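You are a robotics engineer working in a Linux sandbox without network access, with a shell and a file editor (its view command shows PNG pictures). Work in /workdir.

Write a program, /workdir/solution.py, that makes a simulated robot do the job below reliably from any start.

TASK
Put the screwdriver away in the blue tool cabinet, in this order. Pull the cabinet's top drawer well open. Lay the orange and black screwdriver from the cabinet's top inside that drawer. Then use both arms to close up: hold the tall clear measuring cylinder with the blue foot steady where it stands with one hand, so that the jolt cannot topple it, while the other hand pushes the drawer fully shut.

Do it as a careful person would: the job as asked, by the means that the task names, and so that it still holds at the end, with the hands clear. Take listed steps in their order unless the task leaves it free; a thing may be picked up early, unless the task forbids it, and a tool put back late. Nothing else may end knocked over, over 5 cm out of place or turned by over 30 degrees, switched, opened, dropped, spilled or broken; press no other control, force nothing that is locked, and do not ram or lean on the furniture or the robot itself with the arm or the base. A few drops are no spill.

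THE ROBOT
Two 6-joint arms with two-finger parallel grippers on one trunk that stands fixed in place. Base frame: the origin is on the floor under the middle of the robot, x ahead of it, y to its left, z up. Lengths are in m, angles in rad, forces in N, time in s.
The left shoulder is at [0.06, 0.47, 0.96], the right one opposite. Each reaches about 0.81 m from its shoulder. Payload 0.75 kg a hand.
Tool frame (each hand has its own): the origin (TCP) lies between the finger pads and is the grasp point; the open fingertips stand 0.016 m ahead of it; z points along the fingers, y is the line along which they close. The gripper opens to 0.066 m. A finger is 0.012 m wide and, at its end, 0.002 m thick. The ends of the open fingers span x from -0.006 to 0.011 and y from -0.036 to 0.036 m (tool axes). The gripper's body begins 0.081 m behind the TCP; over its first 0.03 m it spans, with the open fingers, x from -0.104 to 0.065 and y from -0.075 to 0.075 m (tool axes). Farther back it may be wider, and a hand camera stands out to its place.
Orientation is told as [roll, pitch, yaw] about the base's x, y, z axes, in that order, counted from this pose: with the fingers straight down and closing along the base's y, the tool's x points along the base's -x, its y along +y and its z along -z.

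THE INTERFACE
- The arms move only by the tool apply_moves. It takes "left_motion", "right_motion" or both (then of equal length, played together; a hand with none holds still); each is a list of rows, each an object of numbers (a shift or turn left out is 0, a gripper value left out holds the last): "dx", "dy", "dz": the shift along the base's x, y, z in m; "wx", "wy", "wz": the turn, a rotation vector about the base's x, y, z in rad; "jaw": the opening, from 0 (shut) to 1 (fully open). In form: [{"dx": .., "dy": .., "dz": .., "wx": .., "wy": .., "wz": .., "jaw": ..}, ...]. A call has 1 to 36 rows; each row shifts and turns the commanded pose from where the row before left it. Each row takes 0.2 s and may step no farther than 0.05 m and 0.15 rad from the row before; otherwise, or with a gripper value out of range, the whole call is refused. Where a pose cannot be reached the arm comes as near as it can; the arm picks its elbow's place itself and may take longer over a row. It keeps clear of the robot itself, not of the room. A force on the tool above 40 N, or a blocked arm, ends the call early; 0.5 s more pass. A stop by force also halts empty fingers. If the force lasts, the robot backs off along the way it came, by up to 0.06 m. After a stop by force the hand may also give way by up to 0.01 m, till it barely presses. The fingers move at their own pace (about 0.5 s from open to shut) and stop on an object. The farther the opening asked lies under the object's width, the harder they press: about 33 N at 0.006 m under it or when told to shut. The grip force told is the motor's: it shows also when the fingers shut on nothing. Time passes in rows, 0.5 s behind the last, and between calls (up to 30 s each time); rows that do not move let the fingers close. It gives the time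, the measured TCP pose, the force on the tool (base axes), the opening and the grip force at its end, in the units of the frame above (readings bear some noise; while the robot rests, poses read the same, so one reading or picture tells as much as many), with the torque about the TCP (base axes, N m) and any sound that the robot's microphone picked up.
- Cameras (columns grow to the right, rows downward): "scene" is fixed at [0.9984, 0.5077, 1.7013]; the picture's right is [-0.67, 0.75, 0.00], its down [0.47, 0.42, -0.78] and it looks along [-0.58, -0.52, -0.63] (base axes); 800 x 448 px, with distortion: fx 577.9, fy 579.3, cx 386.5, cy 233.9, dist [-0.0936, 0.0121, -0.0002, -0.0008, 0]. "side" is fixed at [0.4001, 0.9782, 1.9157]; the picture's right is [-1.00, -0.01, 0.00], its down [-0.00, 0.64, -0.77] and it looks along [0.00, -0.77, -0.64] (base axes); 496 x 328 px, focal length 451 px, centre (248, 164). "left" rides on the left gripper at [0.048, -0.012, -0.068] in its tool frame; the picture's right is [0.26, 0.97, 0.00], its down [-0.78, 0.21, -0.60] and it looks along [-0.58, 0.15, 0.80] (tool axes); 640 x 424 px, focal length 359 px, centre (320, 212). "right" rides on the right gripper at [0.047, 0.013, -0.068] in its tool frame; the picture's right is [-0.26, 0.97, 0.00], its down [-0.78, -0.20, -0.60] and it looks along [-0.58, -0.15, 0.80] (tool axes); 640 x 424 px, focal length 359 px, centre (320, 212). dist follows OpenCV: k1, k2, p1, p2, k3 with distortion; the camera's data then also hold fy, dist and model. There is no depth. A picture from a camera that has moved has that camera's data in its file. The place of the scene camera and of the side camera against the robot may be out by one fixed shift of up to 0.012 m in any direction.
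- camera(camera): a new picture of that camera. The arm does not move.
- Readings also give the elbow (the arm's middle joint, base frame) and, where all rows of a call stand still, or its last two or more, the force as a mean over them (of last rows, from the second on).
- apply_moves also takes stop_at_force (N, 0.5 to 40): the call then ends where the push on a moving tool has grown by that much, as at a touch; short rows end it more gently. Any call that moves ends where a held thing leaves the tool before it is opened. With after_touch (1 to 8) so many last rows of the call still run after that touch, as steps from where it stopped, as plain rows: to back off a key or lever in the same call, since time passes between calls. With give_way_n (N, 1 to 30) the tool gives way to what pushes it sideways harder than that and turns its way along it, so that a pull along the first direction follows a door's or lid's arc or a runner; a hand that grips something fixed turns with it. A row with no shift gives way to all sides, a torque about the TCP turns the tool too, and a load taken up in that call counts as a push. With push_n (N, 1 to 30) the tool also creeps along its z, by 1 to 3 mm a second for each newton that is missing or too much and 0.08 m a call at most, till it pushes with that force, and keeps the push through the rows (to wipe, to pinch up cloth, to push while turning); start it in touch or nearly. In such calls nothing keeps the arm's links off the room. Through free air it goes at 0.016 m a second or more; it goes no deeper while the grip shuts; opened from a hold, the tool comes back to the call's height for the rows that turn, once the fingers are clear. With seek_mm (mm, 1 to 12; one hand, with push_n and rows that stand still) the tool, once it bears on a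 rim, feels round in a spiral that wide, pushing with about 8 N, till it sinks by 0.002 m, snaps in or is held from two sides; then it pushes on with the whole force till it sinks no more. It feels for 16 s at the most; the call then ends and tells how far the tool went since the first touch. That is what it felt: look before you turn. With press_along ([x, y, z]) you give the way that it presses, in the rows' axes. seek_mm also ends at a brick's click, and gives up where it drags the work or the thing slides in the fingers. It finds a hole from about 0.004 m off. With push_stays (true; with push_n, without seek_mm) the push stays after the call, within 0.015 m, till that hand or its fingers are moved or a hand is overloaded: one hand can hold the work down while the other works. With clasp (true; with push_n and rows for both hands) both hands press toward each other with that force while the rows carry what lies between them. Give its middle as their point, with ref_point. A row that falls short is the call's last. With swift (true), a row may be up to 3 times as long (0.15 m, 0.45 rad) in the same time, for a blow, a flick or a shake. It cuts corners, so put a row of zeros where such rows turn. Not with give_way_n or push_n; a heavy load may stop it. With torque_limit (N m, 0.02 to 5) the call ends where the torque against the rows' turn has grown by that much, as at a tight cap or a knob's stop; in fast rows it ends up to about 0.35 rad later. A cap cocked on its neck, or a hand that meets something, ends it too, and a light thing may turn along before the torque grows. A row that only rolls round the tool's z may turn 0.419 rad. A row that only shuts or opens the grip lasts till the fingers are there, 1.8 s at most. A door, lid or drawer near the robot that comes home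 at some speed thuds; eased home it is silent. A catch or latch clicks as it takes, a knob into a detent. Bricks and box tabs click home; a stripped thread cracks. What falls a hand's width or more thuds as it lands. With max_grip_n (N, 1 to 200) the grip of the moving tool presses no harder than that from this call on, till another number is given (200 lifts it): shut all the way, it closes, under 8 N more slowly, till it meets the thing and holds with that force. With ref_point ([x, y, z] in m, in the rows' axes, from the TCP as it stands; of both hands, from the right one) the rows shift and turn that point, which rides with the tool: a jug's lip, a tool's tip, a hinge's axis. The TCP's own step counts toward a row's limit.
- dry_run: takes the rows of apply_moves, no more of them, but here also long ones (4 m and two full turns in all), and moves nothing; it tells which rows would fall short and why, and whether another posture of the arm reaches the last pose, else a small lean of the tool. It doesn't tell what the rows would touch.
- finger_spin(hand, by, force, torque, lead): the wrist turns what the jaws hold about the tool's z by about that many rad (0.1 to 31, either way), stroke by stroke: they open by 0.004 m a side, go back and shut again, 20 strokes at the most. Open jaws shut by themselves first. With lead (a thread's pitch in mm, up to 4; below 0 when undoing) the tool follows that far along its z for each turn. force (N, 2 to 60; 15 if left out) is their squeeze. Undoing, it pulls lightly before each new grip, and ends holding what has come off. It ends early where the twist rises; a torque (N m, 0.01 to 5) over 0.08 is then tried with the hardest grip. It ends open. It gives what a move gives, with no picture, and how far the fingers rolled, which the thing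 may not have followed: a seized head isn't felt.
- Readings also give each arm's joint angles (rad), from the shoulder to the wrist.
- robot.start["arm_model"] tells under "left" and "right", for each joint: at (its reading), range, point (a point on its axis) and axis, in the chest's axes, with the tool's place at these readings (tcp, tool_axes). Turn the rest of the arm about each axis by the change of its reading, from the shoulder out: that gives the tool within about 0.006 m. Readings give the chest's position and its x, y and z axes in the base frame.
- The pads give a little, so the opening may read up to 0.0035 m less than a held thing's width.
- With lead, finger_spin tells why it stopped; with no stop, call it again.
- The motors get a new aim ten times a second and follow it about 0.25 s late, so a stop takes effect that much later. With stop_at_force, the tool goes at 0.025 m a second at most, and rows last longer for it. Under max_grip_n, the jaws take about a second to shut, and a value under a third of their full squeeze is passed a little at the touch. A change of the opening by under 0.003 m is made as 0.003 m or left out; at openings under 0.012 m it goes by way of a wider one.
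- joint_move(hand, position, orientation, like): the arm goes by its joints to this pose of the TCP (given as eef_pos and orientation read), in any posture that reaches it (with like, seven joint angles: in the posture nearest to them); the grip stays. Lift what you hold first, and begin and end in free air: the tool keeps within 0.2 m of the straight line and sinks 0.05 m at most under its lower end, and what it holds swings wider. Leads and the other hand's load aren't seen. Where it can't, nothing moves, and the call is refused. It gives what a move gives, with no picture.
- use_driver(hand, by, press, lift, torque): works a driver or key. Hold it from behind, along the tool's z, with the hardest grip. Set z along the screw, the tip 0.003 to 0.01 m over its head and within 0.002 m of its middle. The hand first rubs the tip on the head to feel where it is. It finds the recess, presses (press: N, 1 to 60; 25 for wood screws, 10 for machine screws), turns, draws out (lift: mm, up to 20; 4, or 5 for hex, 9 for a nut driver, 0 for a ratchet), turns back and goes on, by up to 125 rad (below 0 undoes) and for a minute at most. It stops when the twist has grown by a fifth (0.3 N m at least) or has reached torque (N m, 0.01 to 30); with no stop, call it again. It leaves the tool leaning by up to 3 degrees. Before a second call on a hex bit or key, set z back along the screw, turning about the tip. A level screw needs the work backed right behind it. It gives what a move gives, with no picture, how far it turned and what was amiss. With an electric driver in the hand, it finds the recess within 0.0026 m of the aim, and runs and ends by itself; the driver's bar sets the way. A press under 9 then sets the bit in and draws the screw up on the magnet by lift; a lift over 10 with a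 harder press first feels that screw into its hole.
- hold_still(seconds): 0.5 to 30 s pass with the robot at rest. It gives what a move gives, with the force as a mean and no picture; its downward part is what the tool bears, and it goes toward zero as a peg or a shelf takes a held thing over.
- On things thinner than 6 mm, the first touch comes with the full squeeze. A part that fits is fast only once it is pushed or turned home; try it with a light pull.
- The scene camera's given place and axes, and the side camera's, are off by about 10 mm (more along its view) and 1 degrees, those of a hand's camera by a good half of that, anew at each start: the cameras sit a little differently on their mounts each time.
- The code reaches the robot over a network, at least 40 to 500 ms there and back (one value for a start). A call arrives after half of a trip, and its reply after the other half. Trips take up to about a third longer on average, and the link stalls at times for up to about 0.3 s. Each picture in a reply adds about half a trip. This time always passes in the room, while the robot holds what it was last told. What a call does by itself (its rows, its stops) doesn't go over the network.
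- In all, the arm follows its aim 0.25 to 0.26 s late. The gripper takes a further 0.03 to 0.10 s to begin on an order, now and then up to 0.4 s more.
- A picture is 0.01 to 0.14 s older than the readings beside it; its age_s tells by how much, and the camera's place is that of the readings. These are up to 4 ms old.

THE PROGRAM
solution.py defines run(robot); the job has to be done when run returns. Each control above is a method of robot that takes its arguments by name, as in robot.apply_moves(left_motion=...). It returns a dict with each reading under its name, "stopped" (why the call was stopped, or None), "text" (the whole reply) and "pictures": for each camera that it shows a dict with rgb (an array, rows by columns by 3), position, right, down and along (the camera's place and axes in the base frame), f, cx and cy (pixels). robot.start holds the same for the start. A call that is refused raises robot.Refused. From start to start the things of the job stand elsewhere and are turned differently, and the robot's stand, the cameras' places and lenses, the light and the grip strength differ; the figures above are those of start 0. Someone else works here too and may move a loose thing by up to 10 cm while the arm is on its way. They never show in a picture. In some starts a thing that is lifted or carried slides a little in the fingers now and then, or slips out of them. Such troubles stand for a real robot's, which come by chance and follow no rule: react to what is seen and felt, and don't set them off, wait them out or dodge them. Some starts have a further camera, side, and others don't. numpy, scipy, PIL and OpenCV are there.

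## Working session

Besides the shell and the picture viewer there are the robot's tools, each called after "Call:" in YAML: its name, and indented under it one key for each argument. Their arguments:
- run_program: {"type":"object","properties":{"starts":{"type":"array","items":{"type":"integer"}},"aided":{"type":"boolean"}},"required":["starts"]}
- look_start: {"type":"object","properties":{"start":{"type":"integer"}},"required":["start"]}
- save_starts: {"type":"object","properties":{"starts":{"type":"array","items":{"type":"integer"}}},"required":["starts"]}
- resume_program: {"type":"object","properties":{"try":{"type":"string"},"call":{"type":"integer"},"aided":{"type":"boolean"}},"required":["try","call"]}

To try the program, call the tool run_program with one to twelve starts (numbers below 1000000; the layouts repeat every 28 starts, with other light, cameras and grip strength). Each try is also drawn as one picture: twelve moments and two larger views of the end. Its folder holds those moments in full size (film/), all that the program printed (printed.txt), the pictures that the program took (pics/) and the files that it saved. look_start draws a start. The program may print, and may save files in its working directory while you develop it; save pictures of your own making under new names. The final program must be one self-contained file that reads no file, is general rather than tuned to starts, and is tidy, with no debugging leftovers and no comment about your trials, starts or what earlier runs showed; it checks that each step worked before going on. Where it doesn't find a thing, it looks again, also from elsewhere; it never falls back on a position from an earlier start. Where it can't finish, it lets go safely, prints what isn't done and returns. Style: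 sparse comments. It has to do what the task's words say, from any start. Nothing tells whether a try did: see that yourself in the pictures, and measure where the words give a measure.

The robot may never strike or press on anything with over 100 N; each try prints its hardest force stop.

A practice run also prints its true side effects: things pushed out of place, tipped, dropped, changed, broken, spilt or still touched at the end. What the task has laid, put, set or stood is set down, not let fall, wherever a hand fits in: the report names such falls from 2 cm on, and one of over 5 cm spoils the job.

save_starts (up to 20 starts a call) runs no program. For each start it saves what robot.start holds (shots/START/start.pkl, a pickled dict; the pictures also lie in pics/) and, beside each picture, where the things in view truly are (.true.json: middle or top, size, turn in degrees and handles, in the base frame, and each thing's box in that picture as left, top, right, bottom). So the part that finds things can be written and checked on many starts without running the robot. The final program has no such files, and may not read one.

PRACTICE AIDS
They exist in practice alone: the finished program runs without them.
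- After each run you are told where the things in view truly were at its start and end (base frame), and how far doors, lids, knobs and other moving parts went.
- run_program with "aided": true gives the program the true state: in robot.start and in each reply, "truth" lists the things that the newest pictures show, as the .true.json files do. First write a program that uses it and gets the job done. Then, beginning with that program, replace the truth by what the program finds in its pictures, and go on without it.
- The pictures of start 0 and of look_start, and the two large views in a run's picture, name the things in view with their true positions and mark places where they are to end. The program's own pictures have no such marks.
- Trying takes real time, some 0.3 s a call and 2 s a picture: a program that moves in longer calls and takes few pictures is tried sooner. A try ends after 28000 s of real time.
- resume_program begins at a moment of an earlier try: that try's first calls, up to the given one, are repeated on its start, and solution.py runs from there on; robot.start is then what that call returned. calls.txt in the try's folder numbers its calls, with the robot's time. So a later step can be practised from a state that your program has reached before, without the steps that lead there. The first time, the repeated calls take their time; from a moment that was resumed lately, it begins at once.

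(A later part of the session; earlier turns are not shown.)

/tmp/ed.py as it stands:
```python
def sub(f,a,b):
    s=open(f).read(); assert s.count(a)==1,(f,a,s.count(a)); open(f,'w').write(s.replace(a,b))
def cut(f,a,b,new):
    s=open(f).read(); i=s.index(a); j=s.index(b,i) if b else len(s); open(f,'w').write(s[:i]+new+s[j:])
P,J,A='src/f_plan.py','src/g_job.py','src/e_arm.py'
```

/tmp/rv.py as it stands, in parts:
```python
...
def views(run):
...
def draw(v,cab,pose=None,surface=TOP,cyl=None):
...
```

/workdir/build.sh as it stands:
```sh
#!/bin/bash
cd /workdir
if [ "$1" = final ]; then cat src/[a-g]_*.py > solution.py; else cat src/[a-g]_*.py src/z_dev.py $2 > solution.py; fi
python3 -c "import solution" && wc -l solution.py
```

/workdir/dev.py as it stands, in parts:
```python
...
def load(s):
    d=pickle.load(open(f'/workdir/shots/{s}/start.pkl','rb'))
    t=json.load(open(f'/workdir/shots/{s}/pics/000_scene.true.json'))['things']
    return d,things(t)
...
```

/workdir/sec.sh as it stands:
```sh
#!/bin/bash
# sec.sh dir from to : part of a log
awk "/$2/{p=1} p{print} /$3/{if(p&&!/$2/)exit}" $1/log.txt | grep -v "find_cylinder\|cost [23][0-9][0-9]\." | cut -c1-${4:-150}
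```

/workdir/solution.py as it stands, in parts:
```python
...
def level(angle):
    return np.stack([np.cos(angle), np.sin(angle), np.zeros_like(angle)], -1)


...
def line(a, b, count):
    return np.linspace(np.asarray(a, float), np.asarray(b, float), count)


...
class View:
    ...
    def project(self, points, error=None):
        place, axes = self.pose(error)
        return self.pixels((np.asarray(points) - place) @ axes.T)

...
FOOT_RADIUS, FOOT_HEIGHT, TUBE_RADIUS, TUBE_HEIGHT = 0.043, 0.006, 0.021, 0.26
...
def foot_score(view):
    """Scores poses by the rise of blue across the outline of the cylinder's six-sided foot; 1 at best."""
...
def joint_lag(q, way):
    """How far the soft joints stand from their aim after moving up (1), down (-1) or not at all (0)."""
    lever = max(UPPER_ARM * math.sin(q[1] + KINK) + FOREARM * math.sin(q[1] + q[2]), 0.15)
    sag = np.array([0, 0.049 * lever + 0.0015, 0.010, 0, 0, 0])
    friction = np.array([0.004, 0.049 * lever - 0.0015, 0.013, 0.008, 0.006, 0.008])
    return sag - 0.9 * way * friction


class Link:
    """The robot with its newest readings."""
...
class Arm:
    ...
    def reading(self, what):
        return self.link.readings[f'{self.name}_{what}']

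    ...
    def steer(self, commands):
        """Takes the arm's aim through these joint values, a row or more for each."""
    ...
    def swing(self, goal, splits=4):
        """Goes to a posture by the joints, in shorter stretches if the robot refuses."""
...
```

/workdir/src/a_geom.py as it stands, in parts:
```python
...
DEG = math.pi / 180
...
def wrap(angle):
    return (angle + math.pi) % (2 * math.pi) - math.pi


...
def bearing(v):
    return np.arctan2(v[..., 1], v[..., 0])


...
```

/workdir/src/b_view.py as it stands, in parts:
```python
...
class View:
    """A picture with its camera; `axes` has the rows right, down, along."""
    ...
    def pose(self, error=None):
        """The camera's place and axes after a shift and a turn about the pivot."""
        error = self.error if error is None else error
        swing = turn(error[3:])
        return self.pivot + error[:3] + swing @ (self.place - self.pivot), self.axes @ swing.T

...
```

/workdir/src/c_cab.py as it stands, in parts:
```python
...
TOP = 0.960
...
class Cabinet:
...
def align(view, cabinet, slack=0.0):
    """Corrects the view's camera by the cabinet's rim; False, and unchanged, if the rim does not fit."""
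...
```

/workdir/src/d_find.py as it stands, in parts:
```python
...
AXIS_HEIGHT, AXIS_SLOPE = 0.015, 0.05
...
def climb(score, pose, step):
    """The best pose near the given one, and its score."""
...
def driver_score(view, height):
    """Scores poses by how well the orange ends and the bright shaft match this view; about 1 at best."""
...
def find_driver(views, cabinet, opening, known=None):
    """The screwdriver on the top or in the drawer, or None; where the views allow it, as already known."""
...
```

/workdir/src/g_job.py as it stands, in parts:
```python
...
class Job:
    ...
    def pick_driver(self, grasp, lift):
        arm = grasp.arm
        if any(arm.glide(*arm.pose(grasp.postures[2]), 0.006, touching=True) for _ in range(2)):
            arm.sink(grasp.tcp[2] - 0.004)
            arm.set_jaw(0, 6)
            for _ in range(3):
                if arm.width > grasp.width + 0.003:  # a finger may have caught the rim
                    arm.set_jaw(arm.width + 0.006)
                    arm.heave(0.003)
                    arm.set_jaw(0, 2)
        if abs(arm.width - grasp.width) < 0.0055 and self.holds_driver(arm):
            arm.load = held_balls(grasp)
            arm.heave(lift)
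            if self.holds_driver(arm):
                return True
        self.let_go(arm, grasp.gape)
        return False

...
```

```bash
cd /workdir && python3 - <<'EOF'
exec(open('/tmp/ed.py').read())
sub(J,'grasp.width + 0.003:  #','grasp.width + 0.0045:  #')
sub(J,'abs(arm.width - grasp.width) < 0.0055 and','abs(arm.width - grasp.width) < 0.006 and')
EOF
./build.sh && cat > /tmp/t14.py <<'EOF'
exec(open('/tmp/rv.py').read()); import dev
for s in range(0,40,1):
    d,T=dev.load(s); h,a,u=dev.cab(T); out=f'{s:2d}'; tc=Cabinet(*h[:2],bearing(a))
    for c in('scene','side'):
        v=View(d['pictures'][c])
        if not align(v,tc): out+=' | NONE'; continue
        sd=find_driver([v],tc,0.0)
        out+=' | none       ' if sd is None else f" | {sd.match:.2f} {np.linalg.norm(sd.pose[:2]-T['sd']['handles'][0][:2])*1000:3.0f} {wrap(sd.pose[2]-T['sd']['yaw']*DEG)/DEG:4.0f}"
    print(out,end='   ' if s%3<2 else '\n')
tags,get,cab=views('runs/012_start115')
for t in ('030_right','054_right','060_right','074_right'):
    v=get(t); v.doubt=np.eye(6); sd=find_driver([v],cab,.31); print(t,sd and (sd.pose[:2],wrap(sd.pose[2])/DEG,sd.match), climb(driver_score(v,TOP+AXIS_HEIGHT),np.array([.628,-.07,45.6*DEG]),.004))
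EOF
python3 /tmp/t14.py
```

```text
1492 solution.py
 0 | 0.88   1    0 | 0.78   3   -1    1 | 0.81   1    1 | 0.66   2   -1    2 | 1.03   3   -0 | 0.96   3    0
 3 | 1.05   1    0 | 0.98   0    0    4 | 1.22   2    1 | 1.19   3   -1    5 | 1.06   3    0 | 0.93   6    1
 6 | 0.83   7    1 | 1.20   3    1    7 | 0.78   2   -0 | 1.23   2   -0    8 | 1.23   1   -0 | 0.98   1    1
 9 | 0.89   3    1 | 1.33   2    0   10 | 0.90   0    0 | 0.70   3   -2   11 | 1.24   1    0 | 1.09   4   -0
12 | 0.78   1    1 | 0.72   3   -1   13 | 1.12   5   -0 | 1.02   4   -1   14 | 0.90   1   -2 | 0.97   0    0
15 | 1.08   1    0 | 0.95   3   -0   16 | 1.18   1    1 | 0.81   7   -0   17 | 1.15   2    0 | 0.73   3   -2
18 | 0.80   4   -1 | 0.77   9    1   19 | 0.76   1   -1 | 0.83   5   -0   20 | 1.20   1    1 | 1.23   3    0
21 | 0.81   4   -1 | 1.09   1   -2   22 | 1.19   2    0 | 0.83   3    1   23 | 1.19   1   -1 | 0.85   5    1
24 | 1.24   2    0 | 0.71   2   -1   25 | 0.83   5    0 | 0.83   2   -0   26 | 0.77   1   -0 | 0.90   1   -2
27 | 1.23   1    1 | 0.57   5   -0   28 | 1.10   1   -1 | 0.64   3    0   29 | 0.89   2   -0 | 0.79  11   -1
30 | 1.15   2    1 | none          31 | 0.92   2    0 | 0.89   9    0   32 | 1.25   1   -0 | 1.11   0   -0
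33 | 1.02   3    0 | 0.77   1    1   34 | 1.01   0    1 | 0.90   9    2   35 | 0.98   1   -0 | 0.91   2    1
36 | 1.33   1    0 | 0.71   4    1   37 | 1.08   2    0 | 0.83   2   -0   38 | 1.00   2   -1 | 0.74   6    1
39 | 1.21   1    1 | 1.08   1    0   030_right (array([ 0.642, -0.077]), np.float64(-150.2864788975654), np.float64(0.6661326541822561)) (array([ 0.626, -0.073,  0.896]), np.float64(0.456140095601314))
054_right (array([ 0.622, -0.079]), np.float64(47.00535228295789), np.float64(0.7541326468641436)) (array([ 0.622, -0.079,  0.821]), np.float64(0.7538609985032725))
060_right (array([ 0.623, -0.074]), np.float64(45.57295779513081), np.float64(1.0743945284041625)) (array([ 0.623, -0.073,  0.796]), np.float64(1.0743585430958293))
074_right (array([ 0.639, -0.07 ]), np.float64(-149.99999999999997), np.float64(0.5942652353745874)) (array([ 0.622, -0.064,  0.966]), np.float64(0.3858395810874684))
```

Call:
run_program:
  starts: [136,115,127,142]

```text
start 136: the program ran to its end; ended at 217 s after 160 calls; force stops 11, the hardest at 40 N; side effects: tall cylinder tipped; tall cylinder was pushed out of place; tall cylinder was dropped, not set down; picture: runs/013_start136/film.png
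truly, at the start (base frame, m): top tool cabinet drawer middle [0.708, -0.072, 0.872], slid to 0.0 (shut 0.0, open 0.375); cross screwdriver middle [0.624, -0.042, 0.975], turned -148.0 degrees; 250 ml measuring cylinder middle [0.613, -0.244, 1.09], turned 90.0 degrees
truly, at the end (base frame, m): top tool cabinet drawer middle [0.49, 0.146, 0.872], slid to 0.3082 (shut 0.0, open 0.375); cross screwdriver middle [0.388, 0.0, 0.867], turned -81.0 degrees; top tool cabinet drawer inside top [0.554, 0.083, 0.852], turned -135.0 degrees; 250 ml measuring cylinder middle [0.588, -0.707, 0.031], turned -4.0 degrees
truly, parts that move: top tool cabinet drawer slides from 0 (shut) to 375 (open) mm: 0 at the start, 0 to 308.2 on the way, 308.2 at the end; second tool cabinet drawer slides from 0 (shut) to 375 (open) mm: 0 at the start, 0 to 0 on the way, 0 at the end; third tool cabinet drawer slides from 0 (shut) to 375 (open) mm: 0 at the start, 0 to 0 on the way, 0 at the end; fourth tool cabinet drawer slides from 0 (shut) to 375 (open) mm: 0 at the start, 0 to 0 on the way, 0 at the end
Stopped: the cylinder and the drawer cannot both be reached. Not done: shutting it with the cylinder held; seeing that the cylinder still stands.

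start 115: the program ran to its end; ended at 184 s after 117 calls; force stops 0; side effects: none; picture: runs/013_start115/film.png
truly, at the start (base frame, m): top tool cabinet drawer middle [0.708, -0.142, 0.872], slid to 0.0 (shut 0.0, open 0.375); cross screwdriver middle [0.667, -0.03, 0.975], turned 45.0 degrees; 250 ml measuring cylinder middle [0.735, -0.336, 1.09], turned -23.0 degrees
truly, at the end (base frame, m): top tool cabinet drawer middle [0.708, -0.142, 0.872], slid to -0.0 (shut 0.0, open 0.375); cross screwdriver middle [0.704, -0.172, 0.867], turned 66.0 degrees; 250 ml measuring cylinder middle [0.734, -0.336, 1.09], turned -23.0 degrees
truly, parts that move: top tool cabinet drawer slides from 0 (shut) to 375 (open) mm: 0 at the start, 0 to 308.6 on the way, -0 at the end; second tool cabinet drawer slides from 0 (shut) to 375 (open) mm: 0 at the start, 0 to 0 on the way, 0 at the end; third tool cabinet drawer slides from 0 (shut) to 375 (open) mm: 0 at the start, 0 to 0 on the way, 0 at the end; fourth tool cabinet drawer slides from 0 (shut) to 375 (open) mm: 0 at the start, 0 to 0 on the way, 0 at the end
Done: the screwdriver lies in the shut top drawer, and the cylinder stands.

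start 127: the program ran to its end; ended at 146 s after 111 calls; force stops 0; side effects: none; picture: runs/013_start127/film.png
truly, at the start (base frame, m): top tool cabinet drawer middle [0.779, -0.001, 0.872], slid to 0.0 (shut 0.0, open 0.375); cross screwdriver middle [0.655, -0.065, 0.975], turned 19.0 degrees; 250 ml measuring cylinder middle [0.659, -0.264, 1.09], turned 28.0 degrees
truly, at the end (base frame, m): top tool cabinet drawer middle [0.779, -0.001, 0.872], slid to -0.0 (shut 0.0, open 0.375); cross screwdriver middle [0.731, -0.151, 0.867], turned 34.0 degrees; 250 ml measuring cylinder middle [0.659, -0.266, 1.09], turned 28.0 degrees
truly, parts that move: top tool cabinet drawer slides from 0 (shut) to 375 (open) mm: 0 at the start, 0 to 305.9 on the way, -0 at the end; second tool cabinet drawer slides from 0 (shut) to 375 (open) mm: 0 at the start, 0 to 0 on the way, 0 at the end; third tool cabinet drawer slides from 0 (shut) to 375 (open) mm: 0 at the start, 0 to 0 on the way, 0 at the end; fourth tool cabinet drawer slides from 0 (shut) to 375 (open) mm: 0 at the start, 0 to 0 on the way, 0 at the end
Done: the screwdriver lies in the shut top drawer, and the cylinder stands.

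start 142: the program ran to its end; ended at 196 s after 120 calls; force stops 0; side effects: none; picture: runs/013_start142/film.png
truly, at the start (base frame, m): top tool cabinet drawer middle [0.637, -0.001, 0.872], slid to 0.0 (shut 0.0, open 0.375); cross screwdriver middle [0.624, -0.068, 0.975], turned 139.0 degrees; 250 ml measuring cylinder middle [0.544, -0.318, 1.09], turned -119.0 degrees
truly, at the end (base frame, m): top tool cabinet drawer middle [0.637, -0.001, 0.872], slid to -0.0 (shut 0.0, open 0.375); cross screwdriver middle [0.535, -0.145, 0.867], turned 163.0 degrees; 250 ml measuring cylinder middle [0.543, -0.317, 1.09], turned -119.0 degrees
truly, parts that move: top tool cabinet drawer slides from 0 (shut) to 375 (open) mm: 0 at the start, 0 to 308 on the way, -0 at the end; second tool cabinet drawer slides from 0 (shut) to 375 (open) mm: 0 at the start, 0 to 0 on the way, 0 at the end; third tool cabinet drawer slides from 0 (shut) to 375 (open) mm: 0 at the start, 0 to 0 on the way, 0 at the end; fourth tool cabinet drawer slides from 0 (shut) to 375 (open) mm: 0 at the start, 0 to 0 on the way, 0 at the end
Done: the screwdriver lies in the shut top drawer, and the cylinder stands.
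```

```bash
cd /workdir && ./sec.sh runs/013_start136 '>> survey' 'zzz' 175 | grep -v "miss" | sed -n '1,150p'
```

```text
>> survey
  1 t   8.7 joint l n 0 [0.3219, 0.6541, 1.1605] F [12.3, 8.4, 9.3] w 0.066 0.1 
    calibrate_mount True
  3 t  10.6 joint r n 0 [0.1693, -0.7699, 1.1631] F [-5.0, 14.8, -14.5] w 0.066 0.0 
    calibrate_mount True
  7 t  13.7 joint l n 0 [0.3347, 0.2361, 1.2761] F [1.3, -0.5, -7.2] w 0.066 0.0 
  8 t  16.4 joint r n 0 [0.3603, -0.3028, 1.267] F [7.5, 2.5, 4.7] w 0.066 0.1 
    error 009_left [-0.9  1.9 -3.4] [-0.5  1.6  1.6] off [ 0.4  0.1  0.2 -0.5  0.6 -1.8] [-0.2  0.2 -0.3] left [-0.1  0.1 -0.2 -0.   0.   0. ]
    error 010_right [-1.1 -0.9 -1.6] [-0.4  0.6  0. ] off [-0.   0.1  0.1 -0.   0.6 -0. ] [-0.  -0.   0.1] left [ 0. -0.  0. -0.  0.  0.]
    measure_opening -0.0010000000000000078
<< survey None
>> open_drawer
    plan_pull left cost 1.2 [ 0.072  0.001  0.175 -0.809 -0.5  ] tcp [ 0.539 -0.009  0.912]
 11 t  19.7 joint l n 0 [0.3983, 0.1732, 1.2393] F [1.6, -0.7, 7.0] w 0.066 0.0 
 12 t  22.4 joint l n 0 [0.5003, 0.0281, 0.9345] F [1.9, -2.8, 5.7] w 0.066 0.0 
 13 t  23.5 joint l n 0 [0.4951, 0.0297, 0.9152] F [3.4, -1.5, 4.4] w 0.066 0.1 
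 14 t  24.7 apply l n 3 [0.5088, 0.013, 0.9174] F [-11.3, 10.0, 4.2] w 0.066 0.0 
 15 t  26.5 apply l n 6 [0.5338, -0.0093, 0.9174] F [-11.7, 12.5, 5.2] w 0.066 0.0 
 16 t  27.3 apply l n 1 [0.5339, -0.0095, 0.9159] F [-11.0, 12.1, 4.1] w 0.066 0.1 
 17 t  28.1 apply l n 1 [0.5344, -0.0102, 0.9166] F [-10.0, 11.5, 4.6] w 0.066 0.1 
 18 t  28.9 apply l n 1 [0.5345, -0.0103, 0.9166] F [-7.7, 10.9, 3.9] w 0.066 0.1 
 19 t  29.7 apply l n 1 [0.5352, -0.0111, 0.9171] F [-11.1, 12.6, 4.0] w 0.066 0.1 
 20 t  30.5 apply l n 1 [0.5353, -0.0112, 0.9172] F [-10.3, 12.6, 2.8] w 0.066 0.1 
 21 t  31.3 apply l n 1 [0.5354, -0.0114, 0.9172] F [-9.9, 11.3, 4.3] w 0.066 0.1 
 22 t  32.1 apply l n 1 [0.536, -0.0123, 0.9171] F [-11.3, 12.8, 4.5] w 0.066 0.0 
 23 t  32.9 apply l n 1 [0.5368, -0.0129, 0.9168] F [-11.9, 13.1, 3.7] w 0.066 0.1 
 24 t  33.7 apply l n 1 [0.5376, -0.0139, 0.9165] F [-11.2, 12.8, 4.1] w 0.066 0.0 
 25 t  34.5 apply l n 1 [0.5383, -0.0146, 0.9162] F [-11.5, 12.0, 3.8] w 0.066 0.1 
 26 t  35.3 apply l n 1 [0.5384, -0.0148, 0.9163] F [-11.2, 11.7, 3.9] w 0.066 0.1 
 27 t  36.1 apply l n 1 [0.5388, -0.0154, 0.9161] F [-11.9, 12.2, 5.1] w 0.066 0.1 
 28 t  37.7 apply l n 3 [0.5396, -0.0173, 0.9224] F [-11.3, 12.2, 5.4] w 0.026 33.6 
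 29 t  43.0 apply l n23 [0.3212, 0.2009, 0.9225] F [9.1, -8.0, -2.2] w 0.0258 32.8 
 30 t  44.8 apply l n 4 [0.3181, 0.2017, 0.9204] F [4.7, -1.7, -7.4] w 0.0658 0.0 
 31 t  46.4 apply l n 5 [0.2805, 0.2387, 0.9164] F [6.9, -4.4, -12.4] w 0.0658 0.2 
 32 t  47.8 joint l n 0 [0.2374, 0.234, 0.9408] F [6.5, -8.1, -13.6] w 0.0658 0.0 
 33 t  49.8 joint l n 0 [0.2707, 0.2417, 0.9924] F [1.8, -2.0, -11.0] w 0.0658 0.1 
 34 t  52.4 joint l n 0 [0.3345, 0.2354, 1.2815] F [-7.0, 6.4, -15.9] w 0.0658 0.1 
    measure_opening 0.3102439016694128
<< open_drawer None
    find_driver [ 0.67  -0.013] yaw -147.9 z 0.96 m 2.28
    plan_lay right cost 0.7 [ 0.077  0.115 -3.134  0.013] tcp [0.374 0.014 0.87 ]
>> approach_driver
 39 t  56.4 apply r n 3 [0.3577, -0.3032, 1.2724] F [1.4, 1.1, -1.6] w 0.042 0.1 
 40 t  58.0 joint r n 0 [0.5526, -0.0873, 1.0617] F [-19.9, -16.4, -8.6] w 0.042 0.1 
 41 t  58.9 apply r n 1 [0.5531, -0.0875, 1.0583] F [2.0, 2.8, 6.4] w 0.042 0.1 
    error 044_right [-1.1 -1.4 -2.3] [-0.4  0.4  0. ] off [-0.   0.   0.1 -0.   0.5 -0.1] [-0.1 -0.1 -0. ] left [-0.  -0.   0.   0.  -0.1  0. ]
    find_driver [ 0.669 -0.013] yaw -147.9 z 0.96 m 3.01
 45 t  61.8 apply r n 6 [0.5836, -0.0701, 1.013] F [-22.8, -18.0, -7.1] w 0.042 0.1 
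    error 048_right [-1.2 -1.6 -2.3] [-0.4  0.4  0.1] off [-0.   0.   0.1 -0.   0.4 -0.1] [-0.1 -0.3 -0.1] left [-0.1 -0.1  0.   0.  -0.   0.1]
    find_driver [0.768 0.007] yaw -148.4 z 0.96 m 2.95
 49 t  65.0 apply r n 7 [0.5724, -0.0743, 1.0869] F [-25.2, -21.2, -12.9] w 0.042 0.1 
<< approach_driver None
    error 052_right [-1.2 -1.5 -2.3] [-0.4  0.5 -0. ] off [-0.   0.   0.1 -0.   0.4 -0.1] [-0.2 -0.4 -0.1] left [-0.1 -0.1 -0.   0.   0.  -0. ]
    find_driver [0.768 0.007] yaw -148.4 z 0.96 m 3.12
    plan_lay right cost 2.1 [ 0.068  0.078  3.285 -0.029] tcp [0.364 0.017 0.869]
    plan_lay right cost 2.1 [-0.092  0.081 -2.353 -0.076] tcp [ 0.511 -0.169  0.977]
>> approach_driver
 53 t  68.8 apply r n 3 [0.5724, -0.0736, 1.0878] F [-24.1, -21.8, -13.8] w 0.039 0.1 
 54 t  70.3 joint r n 0 [0.6, -0.0956, 1.0428] F [22.8, 16.5, 4.9] w 0.039 0.0 
 55 t  71.1 apply r n 1 [0.6, -0.0961, 1.0422] F [20.5, 14.6, 2.7] w 0.039 0.0 
    error 058_right [-1.5 -1.3 -1.7] [-0.4  0.5  0.1] off [ 0.  -0.   0.2 -0.   0.5 -0.1] [-0.  -0.5  0.1] left [-0.3  0.1  0.5  0.   0.   0.1]
    find_driver [0.768 0.007] yaw -148.2 z 0.96 m 3.08
 59 t  74.3 apply r n 6 [0.6374, -0.0726, 1.007] F [-26.7, -18.8, -6.8] w 0.039 0.0 
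    error 062_right [-1.4 -1.5 -1.2] [-0.4  0.6  0.1] off [ 0.  -0.1  0.2  0.   0.6 -0.1] [ 0.3 -0.7  0.3] left [-0.2  0.   0.6 -0.   0.1  0.1]
    find_driver [0.768 0.007] yaw -148.2 z 0.96 m 3.00
 63 t  76.3 apply r n 1 [0.6401, -0.0707, 1.0072] F [-17.7, -11.9, -2.0] w 0.039 0.0 
<< approach_driver right cost 8.4 [ 0.115  0.855 -0.007  3.142  0.011  0.034] tcp [ 0.664 -0.058  0.977]
    plan_lay right cost 1.9 [-0.12   0.087 -1.971 -0.108] tcp [ 0.566 -0.218  0.977]
>> pick_driver
 64 t  78.5 apply r n 7 [0.6654, -0.0552, 0.9794] F [-28.7, -20.2, -3.0] w 0.039 0.1 
 65 t  79.9 apply r n 4 [0.6666, -0.0545, 0.9796] F [-26.9, -19.0, 0.8] w 0.039 0.1 
        sink from 4.7 to 5.9
 66 t  82.3 apply r n 8 [0.667, -0.0542, 0.9796] F [-3.0, -1.4, 8.1] w 0.005 32.7 
 67 t  84.3 apply r n 5 [0.6649, -0.0562, 0.9886] F [-9.2, -5.9, -1.9] w 0.0061 0.0 STOP stopped in row 5 (right hand): the force on the tool passed its limit at 40 N (the rea
 68 t  86.9 apply r n 6 [0.6653, -0.0558, 0.9841] F [17.1, 12.2, 2.9] w 0.0396 0.0 
 69 t  89.4 apply r n 6 [0.6524, -0.0644, 1.0161] F [-15.6, -10.6, -6.9] w 0.0396 0.1 STOP stopped in row 6 (right hand): the force on the tool passed its limit at 40 N (the r
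 70 t  90.5 apply r n 2 [0.6525, -0.0654, 1.0309] F [-25.3, -17.6, -7.0] w 0.0396 0.0 
<< pick_driver False
    error 073_right [-1.2 -1.6 -1.3] [-0.4  0.6  0. ] off [ 0.  -0.1  0.2  0.   0.6 -0.1] [ 0.3 -0.7  0.5] left [-0.1 -0.1  0.2  0.   0.1 -0. ]
    find_driver [0.767 0.007] yaw -147.3 z 0.96 m 2.94
    plan_lay right cost 2.1 [ 0.066  0.08  -3.016 -0.033] tcp [0.364 0.017 0.869]
    plan_lay right cost 2.0 [-0.095  0.079 -2.355 -0.077] tcp [ 0.514 -0.169  0.977]
>> approach_driver
 74 t  94.0 apply r n 3 [0.6527, -0.0651, 1.0305] F [-16.1, -10.9, -3.5] w 0.0396 0.2 
 75 t  95.6 joint r n 0 [0.6011, -0.0975, 1.0434] F [23.4, 17.3, 5.7] w 0.0396 0.0 
 76 t  96.4 apply r n 1 [0.6009, -0.0977, 1.043] F [22.3, 17.0, 4.3] w 0.0396 0.1 
    error 079_right [-1.5 -1.8 -1.3] [-0.4  0.6  0.2] off [ 0.  -0.1  0.2  0.1  0.6 -0.1] [ 0.4 -0.9  0.5] left [-0.1 -0.   0.3  0.   0.   0.1]
    find_driver [0.766 0.008] yaw -147.9 z 0.96 m 3.02
 80 t  99.6 apply r n 7 [0.6398, -0.0725, 1.0056] F [-25.0, -19.5, -5.7] w 0.0396 0.0 
    error 083_right [-1.5 -1.7 -0.9] [-0.4  0.6  0.1] off [ 0.  -0.1  0.2  0.1  0.6 -0.1] [ 0.5 -1.   0.6] left [-0.2  0.1  0.4 -0.   0.1  0.1]
    find_driver [0.767 0.008] yaw -147.0 z 0.96 m 3.00
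 84 t 101.6 apply r n 1 [0.6414, -0.0722, 1.0038] F [-28.7, -18.6, -5.3] w 0.0396 0.0 
<< approach_driver right cost 8.3 [ 0.112  0.858 -0.009  3.142  0.011  0.034] tcp [ 0.665 -0.058  0.977]
    plan_lay right cost 2.0 [-0.114  0.086 -2.023 -0.113] tcp [ 0.558 -0.209  0.977]
>> pick_driver
 85 t 103.7 apply r n 7 [0.6681, -0.0598, 0.9798] F [-29.9, -20.4, -5.4] w 0.0396 0.1 
 86 t 105.2 apply r n 4 [0.6697, -0.0588, 0.9793] F [21.4, 15.9, 13.5] w 0.0396 0.1 
        sink from 5.0 to 4.9
 87 t 107.8 apply r n 8 [0.6731, -0.0638, 0.9792] F [25.1, 15.0, 13.9] w 0.0051 33.1 
 88 t 109.5 apply r n 5 [0.6712, -0.0647, 0.9863] F [-29.6, -20.6, -6.5] w 0.0051 33.0 STOP stopped in row 5 (right hand): the force on the tool passed its limit at 40 N (the 
<< pick_driver True
>> lay_driver
 89 t 111.1 apply r n30 [0.6714, -0.0678, 0.9968] F [1.1, 0.8, 4.6] w 0.0051 33.3 STOP stopped in row 4 (right hand): the force on the tool passed its limit at 40 N (the readi
 90 t 112.5 apply r n36 [0.6706, -0.0732, 1.0092] F [-30.8, -20.4, -8.2] w 0.0051 33.5 STOP stopped in row 4 (right hand): the force on the tool passed its limit at 40 N (the 
 91 t 113.9 apply r n36 [0.6702, -0.0768, 1.0241] F [-30.4, -21.0, -9.0] w 0.0051 32.8 STOP stopped in row 4 (right hand): the force on the tool passed its limit at 40 N (the 
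 92 t 115.2 apply r n36 [0.6693, -0.0788, 1.0236] F [-28.4, -18.7, -8.2] w 0.0051 33.3 STOP stopped in row 4 (right hand): the force on the tool passed its limit at 40 N (the 
 93 t 117.4 apply r n36 [0.6622, -0.0934, 0.9928] F [-30.7, -18.1, -7.9] w 0.0051 33.1 STOP stopped in row 9 (right hand): the force on the tool passed its limit at 40 N (the 
 94 t 119.2 apply r n 6 [0.6657, -0.0907, 0.9795] F [-25.6, -14.9, 3.9] w 0.0051 33.4 
        sink from 22.4 to 9.3
 95 t 120.9 apply r n 6 [0.6667, -0.091, 0.9799] F [7.2, 4.2, 0.8] w 0.0111 0.1 
 96 t 122.7 apply r n 6 [0.6545, -0.098, 1.0106] F [28.5, 17.4, 2.0] w 0.0111 0.3 
 97 t 123.7 apply r n 2 [0.655, -0.0974, 1.0339] F [-29.8, -16.6, -8.7] w 0.0111 0.0 
<< lay_driver True
    error 100_right [-1.5 -1.3 -1.8] [-0.5  0.7  0.3] off [ 0.  -0.1  0.1  0.1  0.7 -0.1] [ 0.6 -1.1  0.5] left [-0.  -0.  -0.4 -0.1  0.1  0.1]
    find_driver [ 0.757 -0.015] yaw -140.1 z 0.96 m 2.63
    plan_lay right cost 1.7 [ 0.072  0.1    3.235 -0.006] tcp [0.363 0.012 0.869]
    plan_lay right cost 1.1 [-0.326  0.215  2.231 -0.059] tcp [ 0.603 -0.257  0.977]
    plan_lay right cost 0.9 [-0.137  0.119 -1.544  0.02 ] tcp [ 0.606 -0.28   0.973]
>> approach_driver
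101 t 128.4 apply r n 3 [0.6559, -0.0968, 1.0339] F [9.2, 6.3, 3.7] w 0.0411 0.0 
102 t 131.5 joint r n 0 [0.6004, -0.1417, 1.0503] F [25.7, 15.4, 6.7] w 0.0411 0.1  HEARD thud, thud
103 t 132.3 apply r n 1 [0.601, -0.1397, 1.0545] F [-1.7, -1.8, -7.8] w 0.0411 0.1  HEARD thud
    find_driver [ 0.757 -0.014] yaw -139.3 z 0.96 m 2.25
107 t 135.5 apply r n 7 [0.6318, -0.1168, 1.007] F [-27.2, -17.6, -8.4] w 0.0411 0.0 
    find_driver [ 0.756 -0.015] yaw -140.1 z 0.96 m 2.30
111 t 137.9 apply r n 4 [0.6297, -0.1185, 1.0034] F [-29.3, -15.8, -7.7] w 0.0411 0.1 
<< approach_driver right cost 6.5 [0.137 0.669 0.032 0.    0.006 0.036] tcp [ 0.648 -0.105  0.973]
    plan_lay right cost 0.9 [-0.136  0.122 -1.534  0.035] tcp [ 0.605 -0.281  0.973]
>> pick_driver
112 t 140.1 apply r n 7 [0.6506, -0.1048, 0.9767] F [-31.9, -17.3, -5.9] w 0.0411 0.1 
113 t 141.5 apply r n 4 [0.6517, -0.1044, 0.9764] F [-17.8, -11.0, 1.4] w 0.0411 0.1 
        sink from 6.4 to 6.7
114 t 143.9 apply r n 8 [0.6485, -0.1005, 0.976] F [6.0, 5.7, 8.9] w 0.005 32.9 
115 t 145.6 apply r n 5 [0.6483, -0.1028, 0.9788] F [-8.0, -5.8, -1.1] w 0.0051 33.0 STOP stopped in row 5 (right hand): the force on the tool passed its limit at 40 N (the re
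<< pick_driver True
>> lay_driver
116 t 147.3 apply r n12 [0.6514, -0.1056, 0.9946] F [4.3, 1.4, 3.5] w 0.0051 32.8 STOP stopped in row 4 (right hand): the force on the tool passed its limit at 40 N (the readi
117 t 153.1 apply r n36 [0.6494, -0.1709, 1.0089] F [8.7, 1.3, 6.2] w 0.0051 33.1 STOP stopped in row 27 (right hand): the force on the tool passed its limit at 40 N (the read
118 t 158.6 apply r n24 [0.6065, -0.2765, 0.9755] F [27.0, 4.4, 5.3] w 0.0051 32.9 
119 t 159.6 apply r n 2 [0.6076, -0.2785, 0.9758] F [26.4, 4.5, 0.0] w 0.0051 33.1 
120 t 160.6 apply r n 2 [0.6083, -0.2779, 0.9757] F [33.0, 4.2, 3.3] w 0.0051 33.4 
121 t 162.3 apply r n 5 [0.6096, -0.2774, 0.9753] F [-22.7, -5.4, 12.2] w 0.0051 32.8 
        sink from 10.7 to 10.0
122 t 164.5 apply r n 6 [0.6091, -0.2776, 0.9758] F [-14.2, -2.4, -6.1] w 0.0111 0.0 
123 t 166.3 apply r n 6 [0.6092, -0.2884, 0.9881] F [-8.8, 0.8, -9.0] w 0.0111 0.1 
124 t 167.9 apply r n 5 [0.6068, -0.2894, 1.0389] F [-28.7, -2.3, -10.3] w 0.0111 0.1 
125 t 169.0 apply r n 2 [0.6059, -0.289, 1.0635] F [-31.8, -1.3, -11.0] w 0.0111 0.0 
<< lay_driver True
    find_driver [ 0.6   -0.136] yaw -87.3 z 0.96 m 2.69
    plan_lay right cost 0.6 [ 0.158  0.138 -1.455  0.104] tcp [0.381 0.048 0.87 ]
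```

View /workdir/runs/013_start136/film.png

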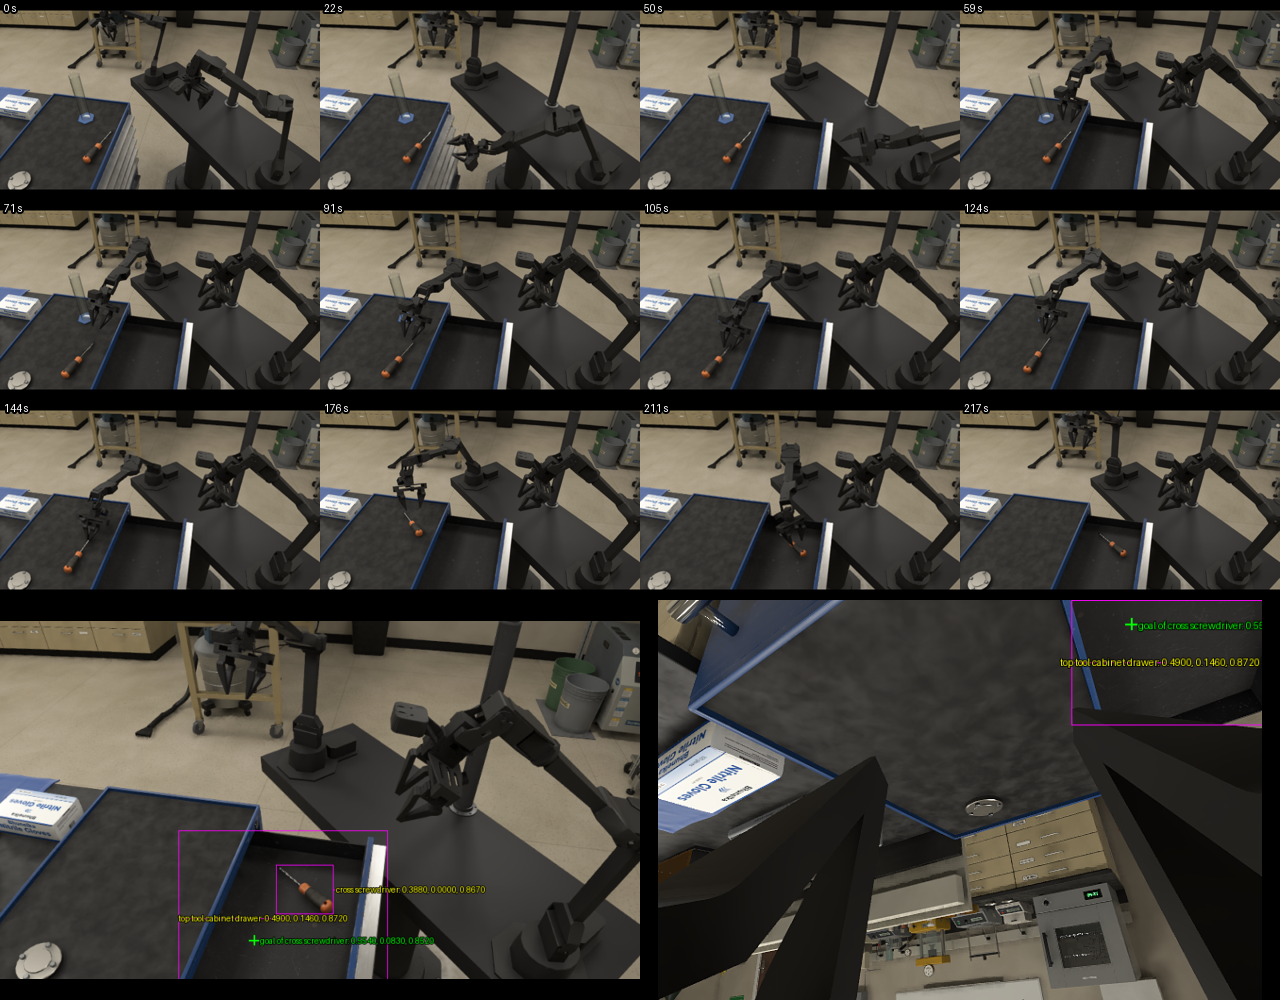

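```bash
cd /workdir && grep -n "find_cylinder\|^ *10[0-3] t\|^ *9[4-7] t\|legs" runs/013_start136/log.txt | cut -c1-120; grep -A1 "^ 6[4-9] t\|^ 8[5-9] t\|^ 9[0-3] t\|^11[2-9] t" runs/013_start136/log.txt | grep miss | cut -c1-150; python3 - <<'EOF'
import pickle,numpy as np
np.set_printoptions(precision=3,suppress=True,linewidth=200)
rec,c=pickle.load(open('/workdir/runs/013_start136/rec.pkl','rb'))
for r in rec:
    if r[0]=='call' and (r[1] in range(63,71) or r[1] in range(85,94) or r[1] in range(112,119)):
        print(r[1],np.delete(r[4]['right_joint angles'],2),r[4]['right_wrist_force'],(r[4]['stopped'] or '')[-150:])
EOF
```

```text
2:    find_cylinder [ 0.606 -0.245] yaw 59.5 z 0.96 m 1.25
11:    find_cylinder [ 0.609 -0.244] yaw -1.2 z 0.96 m 2.69
45:    find_cylinder [ 0.611 -0.244] yaw -2.0 z 0.96 m 1.09
48:    find_cylinder [ 0.611 -0.245] yaw -2.0 z 0.96 m 1.09
57:    find_cylinder [ 0.611 -0.244] yaw -0.1 z 0.96 m 0.84
62:    find_cylinder [ 0.613 -0.245] yaw 4.6 z 0.96 m 0.56
68:    find_cylinder [ 0.611 -0.244] yaw -1.1 z 0.96 m 0.64
78:    find_cylinder [ 0.614 -0.245] yaw -2.0 z 0.96 m 0.45
83:    find_cylinder [ 0.791 -0.042] yaw 29.4 z 0.96 m 0.47
103:    find_cylinder [ 0.613 -0.243] yaw 4.9 z 0.96 m 0.35
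113:    find_cylinder [ 0.614 -0.245] yaw 4.0 z 0.96 m 0.44
118:    find_cylinder [ 0.79  -0.043] yaw 29.4 z 0.96 m 0.46
143: 94 t 119.2 apply r n 6 [0.6657, -0.0907, 0.9795] F [-25.6, -14.9, 3.9] w 0.0051 33.4 
145: 95 t 120.9 apply r n 6 [0.6667, -0.091, 0.9799] F [7.2, 4.2, 0.8] w 0.0111 0.1 
146: 96 t 122.7 apply r n 6 [0.6545, -0.098, 1.0106] F [28.5, 17.4, 2.0] w 0.0111 0.3 
148: 97 t 123.7 apply r n 2 [0.655, -0.0974, 1.0339] F [-29.8, -16.6, -8.7] w 0.0111 0.0 
152:    find_cylinder None
158:101 t 128.4 apply r n 3 [0.6559, -0.0968, 1.0339] F [9.2, 6.3, 3.7] w 0.0411 0.0 
159:102 t 131.5 joint r n 0 [0.6004, -0.1417, 1.0503] F [25.7, 15.4, 6.7] w 0.0411 0.1  HEARD thud, thud
160:103 t 132.3 apply r n 1 [0.601, -0.1397, 1.0545] F [-1.7, -1.8, -7.8] w 0.0411 0.1  HEARD thud
162:    find_cylinder [0.812 0.25 ] yaw 24.0 z 0.96 m 0.37
166:    find_cylinder [0.562 0.003] yaw -12.4 z 0.96 m 0.63
201:    find_cylinder None
209:    find_cylinder [ 0.567 -0.008] yaw 16.3 z 0.96 m 0.53
213:    find_cylinder [0.811 0.251] yaw 26.3 z 0.96 m 0.37
246:    find_cylinder None
250:    find_cylinder None
252:    find_cylinder [0.812 0.25 ] yaw 24.0 z 0.96 m 0.37
253:    find_cylinder [0.812 0.25 ] yaw 24.0 z 0.96 m 0.37
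        miss [0.7 0.7 0.6] deg 0.3 touch q [ 0.61  0.99  0.47 -0.05  0.81  0.08]
        miss [  0.1  -0.5 -10.8] deg 1.0  q [ 0.61  0.89  0.53 -0.06  0.87  0.06]
        miss [ 1.4 -3.4  0.8] deg 0.6 touch q [ 0.6   0.97  0.5  -0.03  0.79  0.05]
        carry miss [ 39.5  46.8 -26. ] dq [ 0.111  0.26  -0.364 -0.408 -0.037  0.652] q [ 0.58  0.93  0.54 -0.01  0.76  0.02]
        carry miss [108.7 118.7 -11.7] dq [ 0.264  0.515 -0.841 -0.78  -0.11   1.109] q [ 0.57  0.91  0.55  0.02  0.78 -0.03]
        carry miss [110.6 131.3  29.6] dq [ 0.302  0.478 -0.923 -0.854 -0.101  1.178] q [ 0.56  0.89  0.54  0.05  0.8  -0.07]
        carry miss [109.6 129.4  30.9] dq [ 0.297  0.458 -0.888 -0.837 -0.117  1.16 ] q [ 0.56  0.87  0.57  0.07  0.78 -0.09]
        carry miss [102.9 113.8   1.4] dq [ 0.267  0.434 -0.789 -0.76  -0.096  1.038] q [ 0.53  0.85  0.68  0.14  0.8  -0.22]
        miss [ 0.9 -1.5  1.8] deg 0.4 touch q [0.53 0.89 0.58 0.08 1.   2.96]
        carry miss [  -4.6   25.1 -103.7] dq [ 0.129  0.116 -0.001 -0.404  0.001  0.822] q [0.51 0.88 0.55 0.16 1.02 2.79]
        carry miss [  8.8  40.5 -35. ] dq [ 0.112  0.049 -0.007 -0.189 -0.135  0.446] q [0.36 0.82 0.61 0.41 1.18 2.16]
        carry miss [ -0.4   3.5 -12.4] dq [ 0.008  0.02   0.001 -0.006 -0.004  0.002] q [0.13 0.77 0.81 0.66 1.49 1.63]
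        carry miss [  0.2   1.6 -11.8] dq [ 0.008  0.015  0.004 -0.018 -0.008  0.008] q [0.13 0.76 0.81 0.65 1.48 1.63]
63 [ 0.611  0.764  0.808 -0.051  0.693  0.093] [-17.7, -11.9, -2.0] 
64 [ 0.611  0.988  0.473 -0.054  0.813  0.075] [-28.7, -20.2, -3.0] 
65 [ 0.611  1.005  0.436 -0.056  0.833  0.073] [-26.9, -19.0, 0.8] 
66 [ 0.613  1.009  0.435 -0.056  0.833  0.073] [-3.0, -1.4, 8.1] 
67 [ 0.613  0.983  0.454 -0.059  0.833  0.073] [-9.2, -5.9, -1.9]  row 5 (right hand): the force on the tool passed its limit at 40 N (the readings are from after the stop); the commanded pose is now the measured one
68 [ 0.613  0.983  0.468 -0.061  0.82   0.073] [17.1, 12.2, 2.9] 
69 [ 0.613  0.89   0.531 -0.056  0.866  0.063] [-15.6, -10.6, -6.9]  row 6 (right hand): the force on the tool passed its limit at 40 N (the readings are from after the stop); the commanded pose is now the measured one
70 [ 0.613  0.927  0.407 -0.056  0.956  0.059] [-25.3, -17.6, -7.0] 
85 [ 0.599  0.974  0.504 -0.028  0.789  0.047] [-29.9, -20.4, -5.4] 
86 [ 0.599  0.977  0.503 -0.028  0.778  0.047] [21.4, 15.9, 13.5] 
87 [ 0.592  0.974  0.51  -0.037  0.77   0.052] [25.1, 15.0, 13.9] 
88 [ 0.593  0.951  0.532 -0.037  0.764  0.056] [-29.6, -20.6, -6.5]  row 5 (right hand): the force on the tool passed its limit at 40 N (the readings are from after the stop); the commanded pose is now the measured one
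89 [ 0.585  0.93   0.543 -0.014  0.764  0.021] [1.1, 0.8, 4.6]  row 4 (right hand): the force on the tool passed its limit at 40 N (the readings are from after the stop); the commanded pose is now the measured one
90 [ 0.572  0.909  0.546  0.017  0.782 -0.028] [-30.8, -20.4, -8.2]  row 4 (right hand): the force on the tool passed its limit at 40 N (the readings are from after the stop); the commanded pose is now the measured one
91 [ 0.564  0.89   0.538  0.047  0.798 -0.072] [-30.4, -21.0, -9.0]  row 4 (right hand): the force on the tool passed its limit at 40 N (the readings are from after the stop); the commanded pose is now the measured one
92 [ 0.559  0.871  0.574  0.066  0.78  -0.093] [-28.4, -18.7, -8.2]  row 4 (right hand): the force on the tool passed its limit at 40 N (the readings are from after the stop); the commanded pose is now the measured one
93 [ 0.529  0.848  0.675  0.145  0.799 -0.218] [-30.7, -18.1, -7.9]  row 9 (right hand): the force on the tool passed its limit at 40 N (the readings are from after the stop); the commanded pose is now the measured one
112 [0.534 0.894 0.576 0.08  0.997 2.958] [-31.9, -17.3, -5.9] 
113 [0.534 0.895 0.576 0.086 0.99  2.958] [-17.8, -11.0, 1.4] 
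114 [0.539 0.895 0.574 0.089 0.997 2.955] [6.0, 5.7, 8.9] 
115 [0.538 0.892 0.571 0.084 1.007 2.957] [-8.0, -5.8, -1.1]  row 5 (right hand): the force on the tool passed its limit at 40 N (the readings are from after the stop); the commanded pose is now the measured one
116 [0.513 0.883 0.548 0.164 1.018 2.786] [4.3, 1.4, 3.5]  row 4 (right hand): the force on the tool passed its limit at 40 N (the readings are from after the stop); the commanded pose is now the measured one
117 [0.356 0.819 0.606 0.414 1.178 2.157] [8.7, 1.3, 6.2] row 27 (right hand): the force on the tool passed its limit at 40 N (the readings are from after the stop); the commanded pose is now the measured one
118 [0.129 0.768 0.806 0.658 1.489 1.63 ] [27.0, 4.4, 5.3] 
```

```bash
cd /workdir && cat > /tmp/x1.py <<'EOF'

def run(robot):
    link=Link(robot); arm=link.arms[1]; out=[]
    def base(q2):
        return np.array([-1.2, 1.22-0.55*q2, q2, 0.1, 0.85+0.1*q2, 0.1])
    def jm(goal):
        n=len(stops); arm.swing(goal); 
        if link.readings['stopped']: stops.append('jm')
    def rows(cmds):
        if not arm.steer(cmds): stops.append(link.readings['stopped'][11:17])
    def lagged(a,b,n,way=None):
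        way=np.sign(b-a) if way is None else way
        return [q-joint_lag(q,way) for q in line(a,b,n+1)]
    stops=[]
    jm(base(1.3))
    for q2 in (.47,.6,.75,.9):
        for name in ('slow','mid','fast','jm','jmsmall','up','upslow','zig'):
            res=[]
            for rep in range(2):
                b=base(q2); pre=b+[0,-.1,.12,0,0,0]
                jm(pre); stops.clear(); rows(lagged(pre,b,6)); s0=len(stops); stops.clear()
                q=arm.joints; goal=q+np.array([.1,-.25,.35,-.1,0,.2])
                if name in('slow','mid','fast'): rows(lagged(q,goal,dict(slow=20,mid=7,fast=3)[name]))
                if name=='jm': jm(goal)
                if name=='jmsmall':
                    for g in line(q,goal,4)[1:]: jm(g)
                if name=='up': rows(lagged(q,q+[0,-.04,-.02,0,0,0],3))
                if name=='upslow': rows(lagged(q,q+[0,-.04,-.02,0,0,0],10))
                if name=='zig':
                    c=[]
                    for k in range(4):
                        m=q+[.012,-.06,-.015,-.01,0,.02]; e=m+[.012,.005,.1,-.01,0,.02]
                        c+=lagged(q,m,2)+lagged(m,e,2); q=e
                    rows(c)
                res.append(f"{'A' if s0 else ''}{stops} {np.linalg.norm(arm.reading('wrist_force')):.0f}")
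            out.append(f'{q2} {name} {res}')
    print('\n'.join(out))
EOF
cp solution.py /tmp/sol_dev.py; cat src/[a-e]_*.py /tmp/x1.py > solution.py
```

```text
(no output)
```

Call:
run_program:
  starts: [136]

```text
start 136: the program ran to its end; ended at 361 s after 209 calls; force stops 15, the hardest at 40 N; side effects: none; picture: runs/014_start136/film.png
truly, at the start (base frame, m): top tool cabinet drawer middle [0.708, -0.072, 0.872], slid to 0.0 (shut 0.0, open 0.375); cross screwdriver middle [0.624, -0.042, 0.975], turned -148.0 degrees; 250 ml measuring cylinder middle [0.613, -0.244, 1.09], turned 90.0 degrees
truly, at the end (base frame, m): top tool cabinet drawer middle [0.708, -0.072, 0.872], slid to 0.0 (shut 0.0, open 0.375); cross screwdriver middle [0.624, -0.042, 0.975], turned -148.0 degrees; 250 ml measuring cylinder middle [0.613, -0.244, 1.09], turned 90.0 degrees
truly, parts that move: top tool cabinet drawer slides from 0 (shut) to 375 (open) mm: 0 at the start, 0 to 0 on the way, 0 at the end
0.47 slow ["['row 4 '] 33", "['row 5 '] 34"]
0.47 mid ["['row 4 '] 36", '[] 36']
0.47 fast ['[] 36', '[] 35']
0.47 jm ['[] 32', '[] 35']
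0.47 jmsmall ["['jm'] 35", "['jm'] 33"]
0.47 up ['[] 36', '[] 26']
0.47 upslow ['[] 38', '[] 37']
0.47 zig ['[] 7', "['row 3 '] 36"]
0.6 slow ['[] 32', "['row 4 '] 34"]
0.6 mid ['[] 30', '[] 31']
0.6 fast ['[] 31', "['row 3 '] 31"]
0.6 jm ['[] 30', '[] 30']
0.6 jmsmall ['[] 30', '[] 30']
0.6 up ["['row 4 '] 25", '[] 32']
0.6 upslow ['[] 11', '[] 39']
0.6 zig ['[] 10', '[] 7']
0.75 slow ['[] 29', '[] 29']
0.75 mid ['[] 27', '[] 28']
0.75 fast ['[] 27', '[] 26']
0.75 jm ['[] 28', '[] 27']
0.75 jmsmall ['[] 27', '[] 27']
0.75 up ['[] 9', '[] 21']
0.75 upslow ['[] 15', '[] 8']
0.75 zig ['[] 14', '[] 11']
0.9 slow ['[] 25', '[] 26']
0.9 mid ['[] 25', '[] 24']
0.9 fast ['[] 24', '[] 24']
0.9 jm ['[] 24', '[] 24']
0.9 jmsmall ['[] 24', '[] 25']
0.9 up ['[] 10', '[] 11']
0.9 upslow ['[] 12', '[] 18']
0.9 zig ['[] 4', '[] 8']
```

```bash
cd /workdir && cp /tmp/sol_dev.py solution.py && cat > /tmp/t12.py <<'EOF'
exec(open('/tmp/rv.py').read())
tags,get,cab=views('runs/013_start136')
print(tags)
ims=[]
for group,false in ((('060_scene','061_side','062_right'),(.791,-.042,29.4*DEG)),(('108_scene','109_side','110_right'),(.562,.003,-12.4*DEG))):
    row=[]
    for t in group:
        v=get(t); im=draw(v,cab,None,TOP,(.612,-.244))
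        for p in v.project(np.r_[false[:2],TOP]+FOOT_RADIUS*level(np.arange(24)*15*DEG)): cv2.circle(im,(int(p[0]),int(p[1])),2,(255,0,255),-1)
        print(t,foot_score(v)(np.array([false,(.612,-.244,0)])))
        row.append(cv2.resize(im,(int(im.shape[1]*300/im.shape[0]),300),interpolation=cv2.INTER_AREA))
    ims.append(np.hstack(row))
cv2.imwrite('pics/z.png',np.vstack(ims))
EOF
python3 /tmp/t12.py
```

```text
['002_left', '004_right', '005_scene', '006_side', '009_left', '010_right', '035_scene', '036_side', '037_scene', '038_side', '042_scene', '043_side', '044_right', '046_scene', '047_side', '048_right', '050_scene', '051_side', '052_right', '056_scene', '057_side', '058_right', '060_scene', '061_side', '062_right', '071_scene', '072_side', '073_right', '077_scene', '078_side', '079_right', '081_scene', '082_side', '083_right', '098_scene', '099_side', '100_right', '104_scene', '105_side', '106_right', '108_scene', '109_side', '110_right', '126_scene', '127_side', '128_right', '132_scene', '133_side', '134_right', '136_scene', '137_side', '138_right', '153_scene', '154_side', '155_right', '157_scene', '158_side', '159_scene', '160_side']
060_scene [0.09  0.279]
061_side [0.172 0.   ]
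062_right [0.209 0.   ]
108_scene [ 0.175 -0.003]
109_side [0.247 0.   ]
110_right [0.207 0.   ]
```

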